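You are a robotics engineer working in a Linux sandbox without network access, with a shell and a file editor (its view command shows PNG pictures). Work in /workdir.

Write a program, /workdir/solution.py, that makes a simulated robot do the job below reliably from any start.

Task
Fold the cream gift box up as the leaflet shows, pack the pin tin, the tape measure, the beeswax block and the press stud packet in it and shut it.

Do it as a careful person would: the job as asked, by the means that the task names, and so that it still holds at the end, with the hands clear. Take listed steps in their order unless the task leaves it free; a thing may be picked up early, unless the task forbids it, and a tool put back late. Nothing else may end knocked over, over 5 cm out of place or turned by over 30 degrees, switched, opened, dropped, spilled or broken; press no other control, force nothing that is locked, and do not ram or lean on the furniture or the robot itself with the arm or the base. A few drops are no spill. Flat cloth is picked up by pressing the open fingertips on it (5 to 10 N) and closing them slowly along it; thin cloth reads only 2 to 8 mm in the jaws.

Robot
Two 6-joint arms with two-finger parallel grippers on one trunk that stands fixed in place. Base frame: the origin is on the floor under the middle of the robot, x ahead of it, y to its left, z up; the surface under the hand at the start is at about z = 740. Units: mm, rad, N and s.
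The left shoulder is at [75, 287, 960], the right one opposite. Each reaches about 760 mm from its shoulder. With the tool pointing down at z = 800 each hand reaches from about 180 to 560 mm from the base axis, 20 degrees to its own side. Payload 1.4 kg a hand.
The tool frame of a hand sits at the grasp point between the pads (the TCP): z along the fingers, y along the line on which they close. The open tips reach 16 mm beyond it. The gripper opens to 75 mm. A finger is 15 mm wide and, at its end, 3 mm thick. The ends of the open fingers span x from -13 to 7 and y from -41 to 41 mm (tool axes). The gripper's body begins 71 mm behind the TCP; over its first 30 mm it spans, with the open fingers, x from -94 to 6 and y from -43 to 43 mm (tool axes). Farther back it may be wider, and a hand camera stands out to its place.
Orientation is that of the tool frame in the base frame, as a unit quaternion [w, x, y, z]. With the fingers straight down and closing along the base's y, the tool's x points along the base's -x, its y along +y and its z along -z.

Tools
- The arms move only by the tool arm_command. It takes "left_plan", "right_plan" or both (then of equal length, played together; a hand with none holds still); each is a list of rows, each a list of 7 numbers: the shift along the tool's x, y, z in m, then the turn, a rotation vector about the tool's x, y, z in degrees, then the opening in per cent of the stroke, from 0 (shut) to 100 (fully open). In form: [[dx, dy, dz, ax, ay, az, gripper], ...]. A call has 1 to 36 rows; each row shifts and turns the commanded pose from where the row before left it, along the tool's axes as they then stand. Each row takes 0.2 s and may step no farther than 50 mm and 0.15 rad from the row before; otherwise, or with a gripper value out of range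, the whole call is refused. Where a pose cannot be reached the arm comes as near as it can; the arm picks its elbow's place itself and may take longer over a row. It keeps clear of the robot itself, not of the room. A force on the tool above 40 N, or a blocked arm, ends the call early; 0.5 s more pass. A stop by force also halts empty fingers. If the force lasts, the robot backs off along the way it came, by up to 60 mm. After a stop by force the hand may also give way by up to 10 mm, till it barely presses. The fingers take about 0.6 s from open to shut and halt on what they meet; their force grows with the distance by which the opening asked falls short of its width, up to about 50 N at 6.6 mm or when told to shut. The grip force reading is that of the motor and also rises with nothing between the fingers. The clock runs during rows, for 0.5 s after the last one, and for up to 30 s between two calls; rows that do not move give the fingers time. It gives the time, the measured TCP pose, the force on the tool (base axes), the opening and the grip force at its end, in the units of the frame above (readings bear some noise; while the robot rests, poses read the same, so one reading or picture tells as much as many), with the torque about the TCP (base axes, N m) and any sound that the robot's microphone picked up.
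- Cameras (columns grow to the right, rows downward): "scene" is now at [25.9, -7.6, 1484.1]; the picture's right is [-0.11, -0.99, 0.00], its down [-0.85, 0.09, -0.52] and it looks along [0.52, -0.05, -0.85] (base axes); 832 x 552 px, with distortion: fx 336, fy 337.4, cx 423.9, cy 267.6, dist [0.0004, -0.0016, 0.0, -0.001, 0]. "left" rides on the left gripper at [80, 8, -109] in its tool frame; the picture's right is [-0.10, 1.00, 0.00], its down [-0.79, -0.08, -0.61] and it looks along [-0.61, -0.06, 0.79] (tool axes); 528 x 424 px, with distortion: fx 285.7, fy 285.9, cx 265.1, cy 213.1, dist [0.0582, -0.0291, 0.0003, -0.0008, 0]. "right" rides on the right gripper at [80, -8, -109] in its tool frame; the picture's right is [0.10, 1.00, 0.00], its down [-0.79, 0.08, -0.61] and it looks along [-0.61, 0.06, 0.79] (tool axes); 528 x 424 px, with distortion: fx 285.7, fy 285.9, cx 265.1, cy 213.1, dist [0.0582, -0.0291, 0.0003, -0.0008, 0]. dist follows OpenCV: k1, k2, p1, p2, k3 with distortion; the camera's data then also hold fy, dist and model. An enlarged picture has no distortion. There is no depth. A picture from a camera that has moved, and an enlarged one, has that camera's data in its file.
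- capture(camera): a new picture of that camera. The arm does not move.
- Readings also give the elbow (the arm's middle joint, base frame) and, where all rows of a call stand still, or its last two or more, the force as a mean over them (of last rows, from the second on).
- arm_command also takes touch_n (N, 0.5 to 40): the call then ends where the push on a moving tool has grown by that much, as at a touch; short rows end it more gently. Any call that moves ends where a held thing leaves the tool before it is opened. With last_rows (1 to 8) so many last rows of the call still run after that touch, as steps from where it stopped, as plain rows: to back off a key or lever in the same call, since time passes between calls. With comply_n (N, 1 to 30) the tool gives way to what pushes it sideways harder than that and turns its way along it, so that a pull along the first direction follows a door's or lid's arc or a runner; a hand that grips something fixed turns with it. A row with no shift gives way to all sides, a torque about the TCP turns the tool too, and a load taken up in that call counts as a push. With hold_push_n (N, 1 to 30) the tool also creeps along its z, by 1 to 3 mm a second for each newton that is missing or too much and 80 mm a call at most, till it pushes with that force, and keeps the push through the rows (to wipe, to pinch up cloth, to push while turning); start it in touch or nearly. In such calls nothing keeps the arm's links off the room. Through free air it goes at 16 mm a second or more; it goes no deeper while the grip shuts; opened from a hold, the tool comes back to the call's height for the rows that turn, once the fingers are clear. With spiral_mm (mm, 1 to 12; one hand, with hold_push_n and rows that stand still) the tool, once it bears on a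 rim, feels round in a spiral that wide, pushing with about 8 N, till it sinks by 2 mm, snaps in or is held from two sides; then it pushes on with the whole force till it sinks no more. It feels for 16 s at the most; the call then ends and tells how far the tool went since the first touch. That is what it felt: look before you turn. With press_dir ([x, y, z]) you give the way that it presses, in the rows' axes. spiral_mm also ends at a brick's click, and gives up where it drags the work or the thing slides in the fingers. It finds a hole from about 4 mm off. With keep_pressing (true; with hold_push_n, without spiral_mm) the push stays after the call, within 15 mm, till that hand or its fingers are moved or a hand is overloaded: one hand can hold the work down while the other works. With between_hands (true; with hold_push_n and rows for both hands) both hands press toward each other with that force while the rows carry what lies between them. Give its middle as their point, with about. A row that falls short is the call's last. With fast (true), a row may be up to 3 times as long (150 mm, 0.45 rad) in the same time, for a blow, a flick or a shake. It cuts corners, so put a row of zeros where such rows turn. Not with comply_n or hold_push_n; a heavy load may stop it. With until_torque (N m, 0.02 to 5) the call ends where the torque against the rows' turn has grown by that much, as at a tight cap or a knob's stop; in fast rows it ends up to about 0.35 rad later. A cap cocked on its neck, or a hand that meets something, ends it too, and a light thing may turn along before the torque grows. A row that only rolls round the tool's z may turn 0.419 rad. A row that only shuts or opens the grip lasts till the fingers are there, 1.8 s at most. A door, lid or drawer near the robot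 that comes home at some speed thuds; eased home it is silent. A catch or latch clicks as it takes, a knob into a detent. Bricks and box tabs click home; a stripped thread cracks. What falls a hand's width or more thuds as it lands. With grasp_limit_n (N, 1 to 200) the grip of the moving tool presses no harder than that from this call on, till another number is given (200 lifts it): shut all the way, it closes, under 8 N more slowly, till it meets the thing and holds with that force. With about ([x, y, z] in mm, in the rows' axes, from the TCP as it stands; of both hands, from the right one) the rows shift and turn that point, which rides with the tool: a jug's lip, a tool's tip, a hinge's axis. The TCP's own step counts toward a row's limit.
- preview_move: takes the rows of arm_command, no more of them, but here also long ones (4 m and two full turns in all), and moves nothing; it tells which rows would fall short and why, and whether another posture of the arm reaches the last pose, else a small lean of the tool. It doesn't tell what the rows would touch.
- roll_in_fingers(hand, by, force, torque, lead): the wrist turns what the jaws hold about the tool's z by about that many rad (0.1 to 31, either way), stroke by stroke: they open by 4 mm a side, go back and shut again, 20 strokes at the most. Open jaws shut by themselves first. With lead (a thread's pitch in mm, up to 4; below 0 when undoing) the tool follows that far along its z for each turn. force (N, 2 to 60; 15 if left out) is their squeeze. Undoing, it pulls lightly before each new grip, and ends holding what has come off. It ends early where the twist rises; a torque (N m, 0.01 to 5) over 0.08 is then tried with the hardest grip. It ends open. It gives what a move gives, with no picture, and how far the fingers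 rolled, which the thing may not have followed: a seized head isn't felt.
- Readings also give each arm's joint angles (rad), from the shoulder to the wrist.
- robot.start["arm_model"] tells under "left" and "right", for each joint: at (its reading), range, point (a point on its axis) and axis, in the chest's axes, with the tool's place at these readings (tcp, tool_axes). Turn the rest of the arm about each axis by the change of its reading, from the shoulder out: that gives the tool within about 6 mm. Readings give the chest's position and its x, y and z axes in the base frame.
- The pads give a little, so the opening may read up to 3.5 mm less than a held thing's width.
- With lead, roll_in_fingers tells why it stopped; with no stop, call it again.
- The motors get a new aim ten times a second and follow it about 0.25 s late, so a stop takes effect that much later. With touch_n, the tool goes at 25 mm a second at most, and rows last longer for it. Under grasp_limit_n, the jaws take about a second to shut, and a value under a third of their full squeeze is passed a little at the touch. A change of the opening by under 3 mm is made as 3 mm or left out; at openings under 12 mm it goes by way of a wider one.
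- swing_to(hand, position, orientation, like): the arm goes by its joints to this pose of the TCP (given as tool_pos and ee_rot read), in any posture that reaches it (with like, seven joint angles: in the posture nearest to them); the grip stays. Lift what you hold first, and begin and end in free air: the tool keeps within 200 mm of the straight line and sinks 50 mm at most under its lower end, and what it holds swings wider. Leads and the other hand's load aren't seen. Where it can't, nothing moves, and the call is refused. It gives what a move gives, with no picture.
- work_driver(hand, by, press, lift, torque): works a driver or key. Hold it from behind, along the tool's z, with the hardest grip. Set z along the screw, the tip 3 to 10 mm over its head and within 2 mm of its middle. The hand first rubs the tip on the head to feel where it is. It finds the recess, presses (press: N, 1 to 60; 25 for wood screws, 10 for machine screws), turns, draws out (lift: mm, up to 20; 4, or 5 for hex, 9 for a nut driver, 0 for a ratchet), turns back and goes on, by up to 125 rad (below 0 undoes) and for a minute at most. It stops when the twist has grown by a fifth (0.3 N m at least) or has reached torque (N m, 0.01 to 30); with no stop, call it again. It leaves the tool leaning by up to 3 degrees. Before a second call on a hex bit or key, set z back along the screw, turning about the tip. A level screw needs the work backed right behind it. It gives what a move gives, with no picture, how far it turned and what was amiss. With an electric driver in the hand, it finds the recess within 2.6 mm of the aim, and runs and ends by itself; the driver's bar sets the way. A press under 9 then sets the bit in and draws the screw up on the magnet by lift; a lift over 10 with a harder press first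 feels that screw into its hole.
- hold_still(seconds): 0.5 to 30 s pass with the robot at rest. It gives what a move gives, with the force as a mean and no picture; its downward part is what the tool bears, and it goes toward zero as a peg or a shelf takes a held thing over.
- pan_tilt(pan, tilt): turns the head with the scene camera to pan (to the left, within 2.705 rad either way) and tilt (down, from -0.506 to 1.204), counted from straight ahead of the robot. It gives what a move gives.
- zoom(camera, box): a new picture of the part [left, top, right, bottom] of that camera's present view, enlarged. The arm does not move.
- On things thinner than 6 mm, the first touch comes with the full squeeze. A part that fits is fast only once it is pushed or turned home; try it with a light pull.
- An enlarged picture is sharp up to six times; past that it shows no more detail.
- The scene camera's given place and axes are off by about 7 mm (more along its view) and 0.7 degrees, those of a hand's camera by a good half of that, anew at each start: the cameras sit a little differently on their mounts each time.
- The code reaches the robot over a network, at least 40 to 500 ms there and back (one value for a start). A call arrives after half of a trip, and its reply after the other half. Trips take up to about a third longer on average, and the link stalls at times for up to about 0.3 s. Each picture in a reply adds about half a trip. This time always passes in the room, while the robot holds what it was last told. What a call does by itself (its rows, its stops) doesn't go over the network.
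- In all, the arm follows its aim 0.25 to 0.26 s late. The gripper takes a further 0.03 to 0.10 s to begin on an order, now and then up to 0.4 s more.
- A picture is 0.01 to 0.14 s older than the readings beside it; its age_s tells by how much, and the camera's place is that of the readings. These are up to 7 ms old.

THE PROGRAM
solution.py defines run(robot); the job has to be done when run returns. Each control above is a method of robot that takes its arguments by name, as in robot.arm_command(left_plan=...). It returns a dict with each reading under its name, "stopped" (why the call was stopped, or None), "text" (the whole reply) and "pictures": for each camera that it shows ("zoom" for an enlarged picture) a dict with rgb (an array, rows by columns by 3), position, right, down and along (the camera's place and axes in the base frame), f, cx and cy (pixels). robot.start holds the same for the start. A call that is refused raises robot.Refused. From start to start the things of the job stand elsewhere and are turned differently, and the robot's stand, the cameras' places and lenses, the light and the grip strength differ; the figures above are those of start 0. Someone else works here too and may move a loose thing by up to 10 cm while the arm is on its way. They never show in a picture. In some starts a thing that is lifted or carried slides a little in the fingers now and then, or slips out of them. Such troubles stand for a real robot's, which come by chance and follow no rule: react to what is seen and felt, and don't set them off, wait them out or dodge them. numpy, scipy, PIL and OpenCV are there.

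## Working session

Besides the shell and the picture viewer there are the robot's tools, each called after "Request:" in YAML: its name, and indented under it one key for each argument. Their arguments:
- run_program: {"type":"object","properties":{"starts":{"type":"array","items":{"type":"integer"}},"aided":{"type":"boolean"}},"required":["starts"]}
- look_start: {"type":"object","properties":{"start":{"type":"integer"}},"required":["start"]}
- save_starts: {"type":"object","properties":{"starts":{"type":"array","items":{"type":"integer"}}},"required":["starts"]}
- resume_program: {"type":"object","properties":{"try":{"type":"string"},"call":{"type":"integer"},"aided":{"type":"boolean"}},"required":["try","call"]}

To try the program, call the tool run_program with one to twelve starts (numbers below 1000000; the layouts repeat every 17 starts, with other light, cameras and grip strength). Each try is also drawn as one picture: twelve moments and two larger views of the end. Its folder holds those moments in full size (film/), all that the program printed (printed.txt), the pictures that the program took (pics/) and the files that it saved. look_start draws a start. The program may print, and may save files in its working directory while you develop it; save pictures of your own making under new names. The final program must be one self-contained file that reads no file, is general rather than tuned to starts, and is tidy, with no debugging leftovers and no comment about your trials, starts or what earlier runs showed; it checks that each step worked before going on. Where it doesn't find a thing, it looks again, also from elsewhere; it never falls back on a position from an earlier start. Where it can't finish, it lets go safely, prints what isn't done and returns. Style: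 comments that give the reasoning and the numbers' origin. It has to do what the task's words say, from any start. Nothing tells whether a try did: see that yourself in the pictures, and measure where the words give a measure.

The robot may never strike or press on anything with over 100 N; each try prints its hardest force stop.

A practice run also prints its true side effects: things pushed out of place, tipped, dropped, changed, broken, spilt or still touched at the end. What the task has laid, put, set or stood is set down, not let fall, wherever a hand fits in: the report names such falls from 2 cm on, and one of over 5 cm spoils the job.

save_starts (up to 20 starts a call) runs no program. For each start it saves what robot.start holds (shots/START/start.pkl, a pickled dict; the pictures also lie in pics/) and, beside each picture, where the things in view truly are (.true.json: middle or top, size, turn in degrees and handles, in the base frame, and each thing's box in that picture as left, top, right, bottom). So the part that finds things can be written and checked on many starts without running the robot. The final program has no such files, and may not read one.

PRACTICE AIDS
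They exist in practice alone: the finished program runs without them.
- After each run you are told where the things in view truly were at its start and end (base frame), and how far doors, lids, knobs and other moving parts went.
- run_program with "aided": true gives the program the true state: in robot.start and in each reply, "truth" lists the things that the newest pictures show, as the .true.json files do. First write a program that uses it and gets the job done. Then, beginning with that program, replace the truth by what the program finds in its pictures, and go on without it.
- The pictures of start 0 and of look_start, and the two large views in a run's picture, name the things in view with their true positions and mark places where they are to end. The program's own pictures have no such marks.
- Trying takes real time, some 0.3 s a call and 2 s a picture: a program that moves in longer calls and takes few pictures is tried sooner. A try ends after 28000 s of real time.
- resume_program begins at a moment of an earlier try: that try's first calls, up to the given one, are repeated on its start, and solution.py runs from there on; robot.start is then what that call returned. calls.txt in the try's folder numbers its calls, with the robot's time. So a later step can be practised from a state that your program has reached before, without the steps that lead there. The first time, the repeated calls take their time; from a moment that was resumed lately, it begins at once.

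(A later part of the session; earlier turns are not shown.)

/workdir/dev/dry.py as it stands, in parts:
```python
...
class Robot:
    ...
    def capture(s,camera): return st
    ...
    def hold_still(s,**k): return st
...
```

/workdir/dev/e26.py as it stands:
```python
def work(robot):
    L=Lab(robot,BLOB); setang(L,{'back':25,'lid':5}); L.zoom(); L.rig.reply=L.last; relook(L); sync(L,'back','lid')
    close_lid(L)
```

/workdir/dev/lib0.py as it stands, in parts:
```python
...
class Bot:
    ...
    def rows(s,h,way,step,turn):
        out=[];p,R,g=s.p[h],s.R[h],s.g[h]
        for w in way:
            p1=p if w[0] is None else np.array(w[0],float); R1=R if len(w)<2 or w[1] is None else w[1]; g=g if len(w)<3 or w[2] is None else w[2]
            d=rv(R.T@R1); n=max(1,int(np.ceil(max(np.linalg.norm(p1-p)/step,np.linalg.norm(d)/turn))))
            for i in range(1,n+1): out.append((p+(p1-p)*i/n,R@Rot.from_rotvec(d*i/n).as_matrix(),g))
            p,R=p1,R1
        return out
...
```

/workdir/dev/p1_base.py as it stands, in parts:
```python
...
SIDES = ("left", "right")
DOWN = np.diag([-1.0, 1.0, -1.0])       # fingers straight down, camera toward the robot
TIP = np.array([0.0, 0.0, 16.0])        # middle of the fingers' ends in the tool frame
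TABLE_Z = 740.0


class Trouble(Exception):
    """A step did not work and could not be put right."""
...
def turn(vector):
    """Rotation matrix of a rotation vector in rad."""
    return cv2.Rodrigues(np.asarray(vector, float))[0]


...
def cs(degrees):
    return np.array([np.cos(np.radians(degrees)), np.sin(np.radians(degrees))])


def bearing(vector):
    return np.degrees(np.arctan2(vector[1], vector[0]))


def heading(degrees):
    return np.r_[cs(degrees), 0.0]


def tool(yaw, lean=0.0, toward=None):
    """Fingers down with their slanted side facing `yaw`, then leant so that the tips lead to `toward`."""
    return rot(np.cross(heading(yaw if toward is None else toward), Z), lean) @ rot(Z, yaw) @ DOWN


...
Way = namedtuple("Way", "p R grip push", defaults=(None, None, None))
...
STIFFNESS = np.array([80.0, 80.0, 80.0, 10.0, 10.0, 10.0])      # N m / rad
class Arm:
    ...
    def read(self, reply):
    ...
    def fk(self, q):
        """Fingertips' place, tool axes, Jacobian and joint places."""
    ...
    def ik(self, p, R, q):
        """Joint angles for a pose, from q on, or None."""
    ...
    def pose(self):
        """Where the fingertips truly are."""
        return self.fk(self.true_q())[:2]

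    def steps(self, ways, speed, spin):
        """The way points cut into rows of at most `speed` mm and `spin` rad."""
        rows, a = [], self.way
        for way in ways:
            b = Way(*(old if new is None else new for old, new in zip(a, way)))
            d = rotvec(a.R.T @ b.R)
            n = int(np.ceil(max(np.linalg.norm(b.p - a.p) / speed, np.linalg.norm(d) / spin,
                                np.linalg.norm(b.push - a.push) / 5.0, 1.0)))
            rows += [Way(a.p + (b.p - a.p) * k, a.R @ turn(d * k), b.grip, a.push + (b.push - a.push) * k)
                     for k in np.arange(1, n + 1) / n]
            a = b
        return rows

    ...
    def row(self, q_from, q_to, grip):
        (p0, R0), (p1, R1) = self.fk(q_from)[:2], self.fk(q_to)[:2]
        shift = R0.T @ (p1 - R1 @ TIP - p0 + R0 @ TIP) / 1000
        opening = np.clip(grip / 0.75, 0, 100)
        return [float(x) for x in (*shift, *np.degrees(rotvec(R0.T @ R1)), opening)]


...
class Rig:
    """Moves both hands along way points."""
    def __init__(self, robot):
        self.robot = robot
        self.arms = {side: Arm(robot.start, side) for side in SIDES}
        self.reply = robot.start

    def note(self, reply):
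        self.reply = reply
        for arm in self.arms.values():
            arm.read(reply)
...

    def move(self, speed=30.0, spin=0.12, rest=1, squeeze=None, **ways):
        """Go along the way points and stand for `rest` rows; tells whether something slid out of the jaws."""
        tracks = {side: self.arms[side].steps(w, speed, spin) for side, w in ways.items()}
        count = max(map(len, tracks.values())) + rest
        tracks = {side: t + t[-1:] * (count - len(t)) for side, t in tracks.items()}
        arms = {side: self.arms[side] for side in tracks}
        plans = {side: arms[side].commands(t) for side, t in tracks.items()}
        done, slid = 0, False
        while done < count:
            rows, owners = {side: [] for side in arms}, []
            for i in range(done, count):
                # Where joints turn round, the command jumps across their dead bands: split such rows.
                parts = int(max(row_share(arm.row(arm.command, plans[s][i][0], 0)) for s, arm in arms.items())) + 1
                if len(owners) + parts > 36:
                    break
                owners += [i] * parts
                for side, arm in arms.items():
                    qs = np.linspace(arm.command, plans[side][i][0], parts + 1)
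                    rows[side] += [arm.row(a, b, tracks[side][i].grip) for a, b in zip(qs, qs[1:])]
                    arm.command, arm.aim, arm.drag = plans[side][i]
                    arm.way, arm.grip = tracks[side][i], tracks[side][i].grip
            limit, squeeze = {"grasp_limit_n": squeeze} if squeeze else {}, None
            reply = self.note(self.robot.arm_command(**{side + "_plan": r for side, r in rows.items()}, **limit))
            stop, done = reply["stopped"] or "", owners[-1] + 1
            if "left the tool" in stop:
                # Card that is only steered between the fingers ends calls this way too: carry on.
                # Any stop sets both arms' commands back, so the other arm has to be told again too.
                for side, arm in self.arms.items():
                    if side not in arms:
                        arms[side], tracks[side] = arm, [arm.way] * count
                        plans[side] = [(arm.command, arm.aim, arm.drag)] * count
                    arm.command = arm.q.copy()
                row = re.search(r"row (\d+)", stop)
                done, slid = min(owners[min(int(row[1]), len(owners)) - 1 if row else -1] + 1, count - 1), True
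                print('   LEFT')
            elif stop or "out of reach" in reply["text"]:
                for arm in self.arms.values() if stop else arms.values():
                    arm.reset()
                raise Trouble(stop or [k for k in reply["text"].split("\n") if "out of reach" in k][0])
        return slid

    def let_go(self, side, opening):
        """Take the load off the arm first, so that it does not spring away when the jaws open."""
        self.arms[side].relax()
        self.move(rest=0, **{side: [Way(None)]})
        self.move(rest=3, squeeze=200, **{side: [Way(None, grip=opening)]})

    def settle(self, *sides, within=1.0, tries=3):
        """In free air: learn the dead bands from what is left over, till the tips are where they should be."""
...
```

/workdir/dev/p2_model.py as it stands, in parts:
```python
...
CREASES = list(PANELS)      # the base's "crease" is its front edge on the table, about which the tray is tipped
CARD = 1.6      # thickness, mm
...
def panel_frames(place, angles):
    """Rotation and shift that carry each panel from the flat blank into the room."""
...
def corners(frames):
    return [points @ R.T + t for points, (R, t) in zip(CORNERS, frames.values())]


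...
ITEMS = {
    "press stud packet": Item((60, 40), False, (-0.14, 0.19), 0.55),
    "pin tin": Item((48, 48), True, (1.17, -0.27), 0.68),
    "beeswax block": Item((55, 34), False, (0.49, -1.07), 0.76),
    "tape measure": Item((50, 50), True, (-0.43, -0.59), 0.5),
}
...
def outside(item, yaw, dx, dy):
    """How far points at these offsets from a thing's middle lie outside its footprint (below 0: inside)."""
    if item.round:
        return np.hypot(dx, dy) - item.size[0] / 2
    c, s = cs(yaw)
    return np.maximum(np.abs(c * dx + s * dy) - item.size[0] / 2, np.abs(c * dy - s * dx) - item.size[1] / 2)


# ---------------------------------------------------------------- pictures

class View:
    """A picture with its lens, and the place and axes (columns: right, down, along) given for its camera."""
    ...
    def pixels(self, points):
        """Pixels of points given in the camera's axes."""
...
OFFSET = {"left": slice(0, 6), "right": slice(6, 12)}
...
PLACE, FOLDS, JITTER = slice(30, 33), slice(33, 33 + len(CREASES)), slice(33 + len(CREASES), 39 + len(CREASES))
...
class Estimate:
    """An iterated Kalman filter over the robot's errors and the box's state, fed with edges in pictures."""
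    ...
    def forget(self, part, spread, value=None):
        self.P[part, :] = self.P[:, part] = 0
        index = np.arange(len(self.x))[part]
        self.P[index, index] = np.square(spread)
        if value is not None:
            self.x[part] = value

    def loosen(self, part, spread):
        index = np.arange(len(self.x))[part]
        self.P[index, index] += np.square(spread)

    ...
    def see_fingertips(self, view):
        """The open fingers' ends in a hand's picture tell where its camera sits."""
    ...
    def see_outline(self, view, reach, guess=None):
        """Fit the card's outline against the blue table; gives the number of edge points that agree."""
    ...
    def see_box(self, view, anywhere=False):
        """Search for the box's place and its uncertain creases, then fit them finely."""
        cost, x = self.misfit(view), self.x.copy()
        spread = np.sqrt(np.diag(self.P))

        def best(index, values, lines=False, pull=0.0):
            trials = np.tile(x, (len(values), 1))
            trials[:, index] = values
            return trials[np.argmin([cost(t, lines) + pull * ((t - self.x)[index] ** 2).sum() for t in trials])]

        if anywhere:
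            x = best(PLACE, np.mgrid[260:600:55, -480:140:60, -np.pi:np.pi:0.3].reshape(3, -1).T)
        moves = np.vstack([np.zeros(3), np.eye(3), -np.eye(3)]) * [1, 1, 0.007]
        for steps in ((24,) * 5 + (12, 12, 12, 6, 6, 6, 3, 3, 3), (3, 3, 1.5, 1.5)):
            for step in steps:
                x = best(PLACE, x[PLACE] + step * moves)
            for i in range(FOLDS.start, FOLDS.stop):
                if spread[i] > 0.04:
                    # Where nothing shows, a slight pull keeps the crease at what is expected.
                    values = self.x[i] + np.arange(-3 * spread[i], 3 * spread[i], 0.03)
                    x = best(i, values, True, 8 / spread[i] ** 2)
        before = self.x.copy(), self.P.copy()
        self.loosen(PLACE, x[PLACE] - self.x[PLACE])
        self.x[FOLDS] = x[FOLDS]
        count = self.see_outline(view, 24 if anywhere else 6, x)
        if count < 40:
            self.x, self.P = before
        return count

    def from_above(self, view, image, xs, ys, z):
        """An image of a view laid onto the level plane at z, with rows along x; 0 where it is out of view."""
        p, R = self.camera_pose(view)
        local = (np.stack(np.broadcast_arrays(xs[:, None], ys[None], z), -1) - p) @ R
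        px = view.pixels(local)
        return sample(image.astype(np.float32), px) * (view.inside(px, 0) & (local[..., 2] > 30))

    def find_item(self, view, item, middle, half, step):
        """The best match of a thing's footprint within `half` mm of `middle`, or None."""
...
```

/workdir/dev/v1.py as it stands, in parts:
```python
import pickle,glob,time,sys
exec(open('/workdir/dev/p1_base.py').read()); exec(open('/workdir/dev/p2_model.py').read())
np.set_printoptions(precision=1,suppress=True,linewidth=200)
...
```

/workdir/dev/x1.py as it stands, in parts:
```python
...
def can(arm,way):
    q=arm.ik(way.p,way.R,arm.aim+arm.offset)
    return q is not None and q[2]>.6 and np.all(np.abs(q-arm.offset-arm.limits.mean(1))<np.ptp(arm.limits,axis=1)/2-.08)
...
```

```bash
cd /workdir; python3 - <<'EOF'
b=open('dev/p1_base.py').read()
b=b.replace('''    def steps(self, ways, speed, spin):''','''    def can(self, way):
        """Whether a pose is in reach, elbow up, with the hand camera clear of the trunk and the shoulder."""
        q = self.ik(way.p, way.R, self.aim + self.offset)
        if q is None or q[2] < 0.6:
            return False
        camera = way.p + way.R @ (np.array([86.0, 0.0, -116.0]) - TIP)
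        return (np.all(np.abs(q - self.offset - self.limits.mean(1)) < np.ptp(self.limits, axis=1) / 2 - 0.08)
                and np.linalg.norm(np.maximum(camera[[0, 2]] - TRUNK, 0)) > 32
                and np.linalg.norm((camera - self.points[0])[:2]) > 90)

    def radial(self, p):
        """Heading and distance of a place from the shoulder."""
        d = p[:2] - self.points[0][:2]
        return bearing(d), np.linalg.norm(d)

    def give(self, direction):
        """The tips' yield, mm per N, under a force along a direction."""
        J = self.fk(self.q)[2][:3]
        return J @ (J / STIFFNESS).T @ direction / 1000

    def steps(self, ways, speed, spin):''')
b=b.replace('''TABLE_Z = 740.0
''','''TABLE_Z = 740.0
TRUNK = np.array([150.0, 845.0])        # x and z of the front top edge of the robot's stand
''')
b=b.replace('''        self.reply = robot.start

    def note(self, reply):
        self.reply = reply
''','''        self.clicks = 0

    def note(self, reply):
        self.clicks += str(reply.get("heard")).count("click")
''')
b=b.replace('''    def move(self, speed=30.0, spin=0.12, rest=1, squeeze=None, **ways):
        """Go along the way points and stand for `rest` rows; tells whether something slid out of the jaws."""''','''    def move(self, speed=30.0, spin=0.12, rest=1, squeeze=None, settle=False, **ways):
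        """Go along the way points, `speed` mm and `spin` rad a row at most, and stand for `rest` rows."""''')
b=b.replace("        done, slid = 0, False\n","        done = 0\n")
b=b.replace('''                done, slid = min(owners[min(int(row[1]), len(owners)) - 1 if row else -1] + 1, count - 1), True
                print('   LEFT')
''','''                done = min(owners[min(int(row[1]), len(owners)) - 1 if row else -1] + 1, count - 1)
''')
b=b.replace('''            elif stop or "out of reach" in reply["text"]:''','''            elif stop or short:''')
b=b.replace('''            if "left the tool" in stop:''','''            short = re.search(r".*(out of reach|would meet).*", reply["text"])
            if "left the tool" in stop:''')
b=b.replace('''                raise Trouble(stop or [k for k in reply["text"].split("\\n") if "out of reach" in k][0])
        return slid
''','''                raise Trouble(stop or short[0])
        if settle:
            self.settle(*ways)

    def wait(self, seconds):
        self.note(self.robot.hold_still(seconds=seconds))
''')
open('dev/p1_base.py','w').write(b)
s=open('dev/p2_model.py').read()
s=s.replace("                    x = best(i, values, True, 8 / spread[i] ** 2)","                    x = best(i, np.clip(values, -1.1, 1.95), True, 8 / spread[i] ** 2)")
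open('dev/p2_model.py','w').write(s)
EOF
cat > dev/p3_place.py <<'EOF'
# ---------------------------------------------------------------- moving and looking

NO_PUSH = np.zeros(3)
# Out of the head camera's view of the work.
PARK = {"left": Way(np.array([330.0, 380.0, 960.0]), DOWN, 75, NO_PUSH),
        "right": Way(np.array([300.0, -480.0, 960.0]), tool(-30), 75, NO_PUSH)}
HEAD = (-0.1, 1.1)      # pan and tilt that show the whole table


def place_of(x, y, degrees):
    return np.array([x, y, np.radians(degrees)], float)


def carried(way, before, after):
    """A way point taken along by a panel that moves from one frame to another."""
    step = after[0] @ before[0].T
    return way._replace(p=step @ (way.p - before[1]) + after[1], R=step @ way.R)


def backed(way, distance, up=0.0):
    """A way point drawn back along the fingers, bearing on nothing."""
    return way._replace(p=way.p - distance * way.R[:, 2] + up * Z, push=NO_PUSH)


class Workplace:
    """Moves given in the box's frame (u, v, height over the table), and the looks that keep that frame true."""

    def __init__(self, robot):
        self.robot, self.rig = robot, Rig(robot)
        self.arms, self.est = self.rig.arms, Estimate(self.rig)
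        self.tables, self.scene = {}, None

    @property
    def place(self):
        return self.est.x[PLACE].copy()

    @property
    def axes(self):
        return turn(Z * self.place[2])

    @property
    def origin(self):
        return np.r_[self.place[:2], TABLE_Z]

    def angle(self, crease):
        return np.degrees(self.est.x[FOLDS][CREASES.index(crease)])

    def expect(self, crease, degrees, spread=1.0):
        i = FOLDS.start + CREASES.index(crease)
        self.est.forget(slice(i, i + 1), np.radians(spread), np.radians(degrees))

    def frame(self, panel, angles=(), place=None):
        """A panel's frame as it is, or as it would be with some creases at other angles."""
        angles = dict(angles)
        return panel_frames(self.place if place is None else place,
                            np.radians([angles.get(name, self.angle(name)) for name in CREASES]))[panel]

    def at(self, p, R, grip=None, push=NO_PUSH, point=TIP):
        """The way point that puts a point of the tool at a place of the box's frame."""
        R = self.axes @ R
        return Way(self.origin + self.axes @ p - R @ (point - TIP), R, grip, self.axes @ push)

    def where(self, side, point=TIP):
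        """The place of a point of the tool in the box's frame."""
        p, R = self.arms[side].pose()
        return (p + R @ (point - TIP) - self.origin) @ self.axes

    @staticmethod
    def astride(frame, spot, pointing, flip, grip, above=0.0):
        """Jaws either side of a panel; the spot and the fingers' heading are given on the flat blank."""
        (R, t), z, y = frame, heading(pointing), flip * Z
        return Way(R @ np.r_[spot, above] + t, R @ np.c_[np.cross(y, z), y, z], grip, NO_PUSH)

    def go(self, side, *ways, **options):
        self.rig.move(**{side: list(ways)}, **options)

    def shut(self, side, force=200):
        """Shut the jaws; tells whether card is between them (it reads about 1.2 mm, nothing reads 0)."""
        self.go(side, Way(None, grip=0), rest=4 if force == 200 else 6, squeeze=force)
        return self.arms[side].width > 0.5

    def park(self, side):
        """Straight up over everything that stands on the table, then aside."""
        way = self.arms[side].way
        if np.linalg.norm(way.p - PARK[side].p) > 60:
            up = backed(way, 0, max(0.0, TABLE_Z + 110 - way.p[2]))
            self.go(side, *[up] * bool(self.arms[side].can(up)), PARK[side], speed=35)

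    def picture(self, camera):
        return View(self.robot.capture(camera=camera)["pictures"][camera], camera, self.tables)

    def turn_head(self, pan, tilt):
        self.robot.pan_tilt(pan=pan, tilt=tilt)
        self.scene = self.picture("scene")

    def zoom(self, points, margin):
        """An enlarged picture from the head round some points, with a margin in pixels of the whole view."""
        px = self.scene.pixels((points - self.scene.p) @ self.scene.R)
        middle, half = (px.max(0) + px.min(0)) / 2, np.ptp(px, axis=0) / 2 + margin
        size = np.array(self.scene.rgb.shape[1::-1]) - 1
        half = size * min(0.5, (half / size).max())
        middle = np.clip(middle, half, size - half)
        reply = self.robot.zoom(camera="scene", box=[int(c) for c in (*(middle - half), *(middle + half))])
        return View(reply["pictures"]["zoom"], "scene", self.tables)

    def look(self):
        """Find the box again: it creeps under the fingers, and someone may have moved it."""
        self.est.loosen(PLACE, [6, 6, 0.04])
        for margin in (28, 90):
            view = self.zoom(np.vstack(corners(panel_frames(self.place, self.est.x[FOLDS]))), margin)
            before = self.place
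            if self.est.see_box(view) >= 60 and (margin > 28 or np.linalg.norm((self.place - before)[:2]) < 35):
                return
        raise Trouble("the box is not where it was, and is not to be seen nearby")

    def find_blank(self):
        for side in SIDES:
            self.park(side)
        for pan in (0.0, -0.4, 0.4):
            self.turn_head(HEAD[0] + pan, HEAD[1])
            self.est.forget(PLACE, [300, 300, 3], [400, -150, 0])
            found = self.est.see_box(self.scene, anywhere=True) >= 100
            if found:
                break
        else:
            raise Trouble("the flat box is not to be seen")
        if pan:
            self.turn_head(*HEAD)
        self.look()

    def calibrate(self, side, views):
        """Fit the arm's joint errors (centimetres at the tips) to its camera's views of the flat blank."""
        arm, sign, good = self.arms[side], 1 if side == "left" else -1, 0
        self.est.loosen(OFFSET[side], 0.004)
        for x, y, height, twist, tilt in views:
            target = self.origin + [x, sign * (y + 30) - 30, height]
            azimuth, distance = arm.radial(target)
            # A blank out of reach is looked at from afar.
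            target -= heading(azimuth) * max(0.0, distance - 560)
            lean = np.clip((distance - 380) / 6, 0, 45) + tilt
            ways = (Way(target + up * Z, tool(azimuth + twist * k, min(lean + more, 55), azimuth), 75, NO_PUSH)
                    for k, more, up in ((1, 0, 0), (1, 10, 0), (0.5, 10, 0), (1, -10, 30), (0.5, 20, 0)))
            way = next(filter(arm.can, ways), None)
            if way is not None:
                self.go(side, way, speed=40, rest=2)
                self.rig.settle(side, within=3)
                view = self.picture(side)
                self.est.see_fingertips(view)
                good += self.est.see_outline(view, 48) >= 40
        self.park(side)
        if good < 2:
            raise Trouble(f"the {side} hand's camera does not make out the flat box")

    def lean_out(self, side, p):
        """Fingers down at a place, leant as far as the reach needs."""
        azimuth, distance = self.arms[side].radial(p)
        return tool(azimuth, np.clip((distance - 440) / 4.2, 15 if distance > 300 else 0, 46))

    def slide_blank(self, goal):
        """Drag the flat blank to its place of work under the fingertips: two hands turn it, one only shifts it."""
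        def way(side, place, height, force=0.0):
            p = np.r_[place[:2], TABLE_Z + height] + turn(Z * place[2]) @ np.r_[spots[side], 0]
            return Way(p, self.lean_out(side, p), 0, -force * Z)

        for _ in range(7):
            start, end = self.place, goal.copy()
            if np.linalg.norm((end - start)[:2]) < 10 and abs(end[2] - start[2]) < 0.06:
                return
            end[2] = start[2] + np.clip(end[2] - start[2], -0.9, 0.9)
            spots = {"left": (0, 105), "right": (0, -200)}
            if not all(self.arms[s].can(way(s, place, z)) for s in SIDES for place in (start, end) for z in (2, 70)):
                spots, end[2] = {"right": (0, -60)}, start[2]       # the blank's centre of area
            self.rig.move(**{s: [way(s, start, 70)] for s in spots})
            self.look()
            if np.linalg.norm((self.place - start)[:2]) > 15:
                continue
            self.rig.move(speed=15, settle=True, **{s: [way(s, start, 10)] for s in spots})
            # With 7 N the rubber tips hold the card far better than the table does.
            self.rig.move(speed=3, **{s: [way(s, start, 2, 7)] for s in spots})
            spots = {s: self.where(s)[:2] for s in spots}
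            path = np.linspace(start, end, 5)[1:]
            self.rig.move(speed=8, **{s: [way(s, place, 2, 7) for place in path] for s in spots})
            for _ in range(3):
                lags = {s: (way(s, end, 2).p - self.arms[s].pose()[0]) * [1, 1, 0] for s in spots}
                if max(map(np.linalg.norm, lags.values())) < 4:
                    break
                self.rig.move(speed=5, **{s: [Way(self.arms[s].way.p + lags[s])] for s in spots})
            tips = {s: self.arms[s].pose()[0] for s in spots}
            self.rig.move(speed=15, **{s: [Way(p + 3 * Z, push=NO_PUSH), Way(p + 70 * Z)] for s, p in tips.items()})
            self.rig.move(speed=40, **{s: [PARK[s]] for s in spots})
            self.est.forget(PLACE, [10, 10, 0.05], end)
            self.look()
        raise Trouble("the flat box does not follow the fingers")


EOF
cat > dev/p4_items.py <<'EOF'
# ---------------------------------------------------------------- the things to pack

Grasp = namedtuple("Grasp", "cost yaw lean width length")
GRIP_HEIGHT = 6.0       # of the tips over the table
GRIP_FORCE = 9          # many times the things' weight, yet gentle on wax and a light packet
# The fingers' slanted side rises at 42 degrees; leant by half of that they need the least room in the box.
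BOX_LEANS = (21, 28)
# Two rows of two, clear of the walls that the wings and the flap slide down.
BOX_SPOTS = {"press stud packet": (39, -31), "pin tin": (39, 33), "beeswax block": (-39, -33),
             "tape measure": (-39, 30)}


class Packer(Workplace):
    """Finds the things and carries them with the left hand, on whose side they lie."""

    def __init__(self, robot):
        super().__init__(robot)
        self.items, self.holding = {}, None

    def see_items(self):
        """Find all things from the head; the hand's camera looks for what is hidden from there."""
        self.park("left")
        view = self.zoom(np.array([[x, y, TABLE_Z] for x in (230, 690) for y in (-200, 440)]), 5)
        found = {name: self.est.find_item(view, item, (450, 120), (250, 330), 2) for name, item in ITEMS.items()}
        for x, y in ((440, 250), (440, -20), (600, 140)):
            if all(found.values()):
                break
            p = np.array([x, y, TABLE_Z + 230])
            self.go("left", Way(p, tool(self.arms["left"].radial(p)[0], 15 + (x - 440) / 6), 75, NO_PUSH), rest=2)
            hand_view = self.picture("left")
            found = {name: found[name] or self.est.find_item(hand_view, item, (450, 120), (280, 380), 2)
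                     for name, item in ITEMS.items()}
        self.items = {name: sighting for name, sighting in found.items() if sighting}
        if len(self.items) < len(ITEMS):
            raise Trouble("not to be seen: " + ", ".join(name for name in ITEMS if name not in self.items))
        return view

    def grasp(self, name, leans):
        """The best way to take a thing by its sides with the fingers clear of its neighbours, or None."""
        arm, item, (xy, yaw, _) = self.arms["left"], ITEMS[name], self.items[name]
        radial, choices = arm.radial(xy)[0], []
        sides = [(a, 0) for a in range(0, 360, 15)] if item.round else [(yaw + 90 * k, k % 2) for k in range(4)]
        for facing, crosswise in sides:
            off = (facing - radial + 180) % 360 - 180
            length, width = item.size[::-1] if crosswise else item.size
            fingers = np.array([xy + along * cs(facing) + across * (width / 2 + 13) * cs(facing + 90)
                                for along in (-16, 0, 16) for across in (-1, 1)])
            room = min(outside(ITEMS[other], seen.yaw, *(fingers - seen.xy).T).min()
                       for other, seen in self.items.items() if other != name)
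            for rank, lean in enumerate(leans):
                if abs(off) < 100 and room > 0 and all(
                        arm.can(Way(np.r_[xy, TABLE_Z + z], tool(facing, lean))) for z in (GRIP_HEIGHT, 85)):
                    cost = 3 * max(0, 12 - room) + abs(off) / 10 + 3 * rank + width / 5
                    choices.append(Grasp(cost, radial + off, lean, width, length))
                    break
        return min(choices, default=None)

    def pick(self, name, leans):
        """Take a thing and lift it over its neighbours; gives the grasp, or None if it has to be sought anew."""
        arm = self.arms["left"]
        for _ in range(3):
            grasp, before = self.grasp(name, leans), self.items[name]
            if grasp is None:
                return None
            R, opening = tool(grasp.yaw, grasp.lean), min(75, grasp.width + 20)
            self.go("left", Way(np.r_[before.xy, TABLE_Z + 85], R, 75, NO_PUSH), speed=35, settle=True)
            # Look from close by: it may have been moved while the arm was on its way.
            seen = self.est.find_item(self.picture("left"), ITEMS[name], before.xy, (120, 120), 1)
            if seen is None:
                return None
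            self.items[name] = seen
            turned = (seen.yaw - before.yaw + 90) % 180 - 90
            if np.linalg.norm(seen.xy - before.xy) < 12 and abs(turned) < 20:
                break
        else:
            return None
        R, p = tool(grasp.yaw + turned, grasp.lean), np.r_[seen.xy, TABLE_Z + GRIP_HEIGHT]
        self.go("left", Way(p + 26 * Z, R, opening), speed=15, settle=True)
        self.go("left", Way(p), speed=6, rest=2)
        if arm.pose()[0][2] < p[2] + 7:     # else a finger has come down on it
            self.shut("left", GRIP_FORCE)
            if abs(arm.width - grasp.width) < 9:
                self.holding = arm.width
                self.go("left", Way(p + 28 * Z), speed=8)
                if self.still_held():
                    return grasp
        self.go("left", Way(None, grip=opening), rest=3, squeeze=200)
        self.go("left", Way(p + 80 * Z), speed=15)
        return None

    def still_held(self):
        if self.holding and self.arms["left"].width < self.holding - 8:
            self.holding = None
        return bool(self.holding)

    def put(self, xy, R, floor, via=()):
        """Carry the held thing through the given points and set it down; the jaws open only a little."""
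        arm, p = self.arms["left"], np.r_[xy, TABLE_Z + GRIP_HEIGHT + floor]
        for point in via or [p + 28 * Z]:
            self.go("left", Way(point, R), speed=22)
            if not self.still_held():
                break
        else:
            self.rig.settle("left")
            self.go("left", Way(p + 14 * Z), speed=10, settle=True)
            # The soft arm is sent 3 mm too deep, so that the thing surely stands before it is let go.
            self.go("left", Way(p - 3 * Z), speed=4, rest=2)
            self.rig.let_go("left", min(75, arm.width + 10) if self.still_held() else arm.grip)
        self.holding = None
        self.go("left", Way(np.r_[arm.way.p[:2], TABLE_Z + 110]), speed=15, squeeze=200)

    def clear_table(self, goal):
        """Set aside the things that lie where the box is slid and folded, or where they are awkward to take."""
        xs, ys = np.arange(180.0, 720, 4), np.arange(-240.0, 480, 4)
        grid = np.stack(np.meshgrid(xs, ys, indexing="ij"), -1)
        arm, moved = self.arms["left"], set()
        for _ in range(10):
            view = self.see_items()
            # The blank's sweep with a margin; at the goal also the room for the hand that scoops up the panels.
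            needed = np.zeros(grid.shape[:2], bool)
            for place, ahead in [(place, 205) for place in np.linspace(self.place, goal, 8)] + [(goal, 238)]:
                u, v = np.moveaxis((grid - place[:2]) @ turn(Z * place[2])[:2, :2], -1, 0)
                needed |= ((np.abs(u) < 112) & (v < ahead) | (np.abs(u) < 168) & (v < ahead - 45)) & (v > -350)
            beside = 4 * cv2.distanceTransform(np.uint8(~needed), cv2.DIST_L2, 5)
            cell = {name: tuple(np.clip(np.int32((seen.xy - grid[0, 0]) / 4), 0, np.array(needed.shape) - 1))
                    for name, seen in self.items.items()}
            in_the_way = [name for name in ITEMS if beside[cell[name]] < max(ITEMS[name].size) / 2
                          or name not in moved and self.grasp(name, BOX_LEANS) is None]
            if not in_the_way:
                return
            leans = BOX_LEANS + (10, 0, 36, 45)
            name = min(in_the_way, key=lambda name: (self.grasp(name, leans) or (1e3,))[0])
            table = self.est.from_above(view, view.table, xs, ys, TABLE_Z) > 0.5
            for seen in self.items.values():
                table |= np.linalg.norm(grid - seen.xy, axis=-1) < 48
            table = cv2.morphologyEx(np.uint8(table), cv2.MORPH_CLOSE, np.ones((5, 5)))
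            on_table = 4 * cv2.distanceTransform(np.pad(table, 1), cv2.DIST_L2, 5)[1:-1, 1:-1]
            apart = np.min([np.linalg.norm(grid - seen.xy, axis=-1)
                            for other, seen in self.items.items() if other != name], 0)
            reach = np.linalg.norm(grid - arm.points[0][:2], axis=-1)
            cost = (np.linalg.norm(grid - self.items[name].xy, axis=-1) / 20 + np.maximum(0, np.abs(reach - 390) - 100)
                    + sum(np.maximum(0, wanted - room) + 20 * np.maximum(0, least - room) for room, wanted, least
                          in ((beside, 44, 38), (on_table, 60, 36), (apart, 95, 76))))
            xy = grid[np.unravel_index(cost.argmin(), cost.shape)]
            grasp = self.pick(name, leans)
            if grasp:
                ways = (Way(np.r_[xy, TABLE_Z + 20], tool(arm.radial(xy)[0] + off, grasp.lean))
                        for off in (0, -30, 30, -60, 60))
                way = next(filter(arm.can, ways), arm.way)
                self.put(way.p[:2], way.R, 0.0)
                moved.add(name)
        raise Trouble("the things could not be moved out of the box's way")

    def in_box(self, name):
        """Where a thing lies in the box's frame if it is within the walls, else None."""
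        spot = (self.items[name].xy - self.place[:2]) @ self.axes[:2, :2]
        return spot if np.all(np.abs(spot) < (96, 79)) else None

    def extent(self, name):
        """Half of a thing's size along u and v."""
        item, (c, s) = ITEMS[name], np.abs(cs(self.items[name].yaw - np.degrees(self.place[2])))
        return np.array(item.size) / 2 if item.round else np.array([[c, s], [s, c]]) @ item.size / 2

    def packed(self, name):
        spot = self.in_box(name)
        return spot is not None and np.all(np.abs(spot) + self.extent(name) < (88, 70))

    def pack(self):
        for _ in range(12):
            self.park("left")
            self.look()
            self.see_items()
            left = [name for name in ITEMS if not self.packed(name)]
            if not left:
                return
            choices = [(self.grasp(name, leans), leans, name) for name in left
                       for leans in (BOX_LEANS, (10, 36, 0, 45))]
            choices = [(leans != BOX_LEANS, grasp.cost > 35, name, leans) for grasp, leans, name in choices if grasp]
            if not choices:
                break
            name, leans = min(choices, key=lambda choice: choice[:2])[2:]
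            grasp = self.pick(name, leans)
            if grasp is None:
                continue
            # The jaws close along u. Take the thing's own spot, or the nearest one that the others leave free.
            half = np.array([grasp.width / 2 + 9, grasp.length / 2])
            spots = np.mgrid[-40:41, -63 + half[1]:63 - half[1]].reshape(2, -1).T
            cost = np.linalg.norm(spots - BOX_SPOTS[name], axis=1)
            for other in ITEMS:
                if other != name and self.in_box(other) is not None:
                    gap = (np.abs(spots - self.in_box(other)) - half - self.extent(other)).max(1)
                    cost += 20 * np.maximum(0, 5 - gap)
            u, v = spots[cost.argmin()]
            R = tool(-90, grasp.lean)
            path = [(u, 125, 34), (u, 125, 76), (u, v, 76)]
            if self.in_box(name) is not None:
                path = [(*self.in_box(name), 76), (u, v, 76)]
            self.put(self.at((u, v, 0), R).p[:2], self.axes @ R, CARD, [self.at(p, R).p for p in path])
        raise Trouble("not packed: " + ", ".join(left))


EOF
```

```text
(no output)
```

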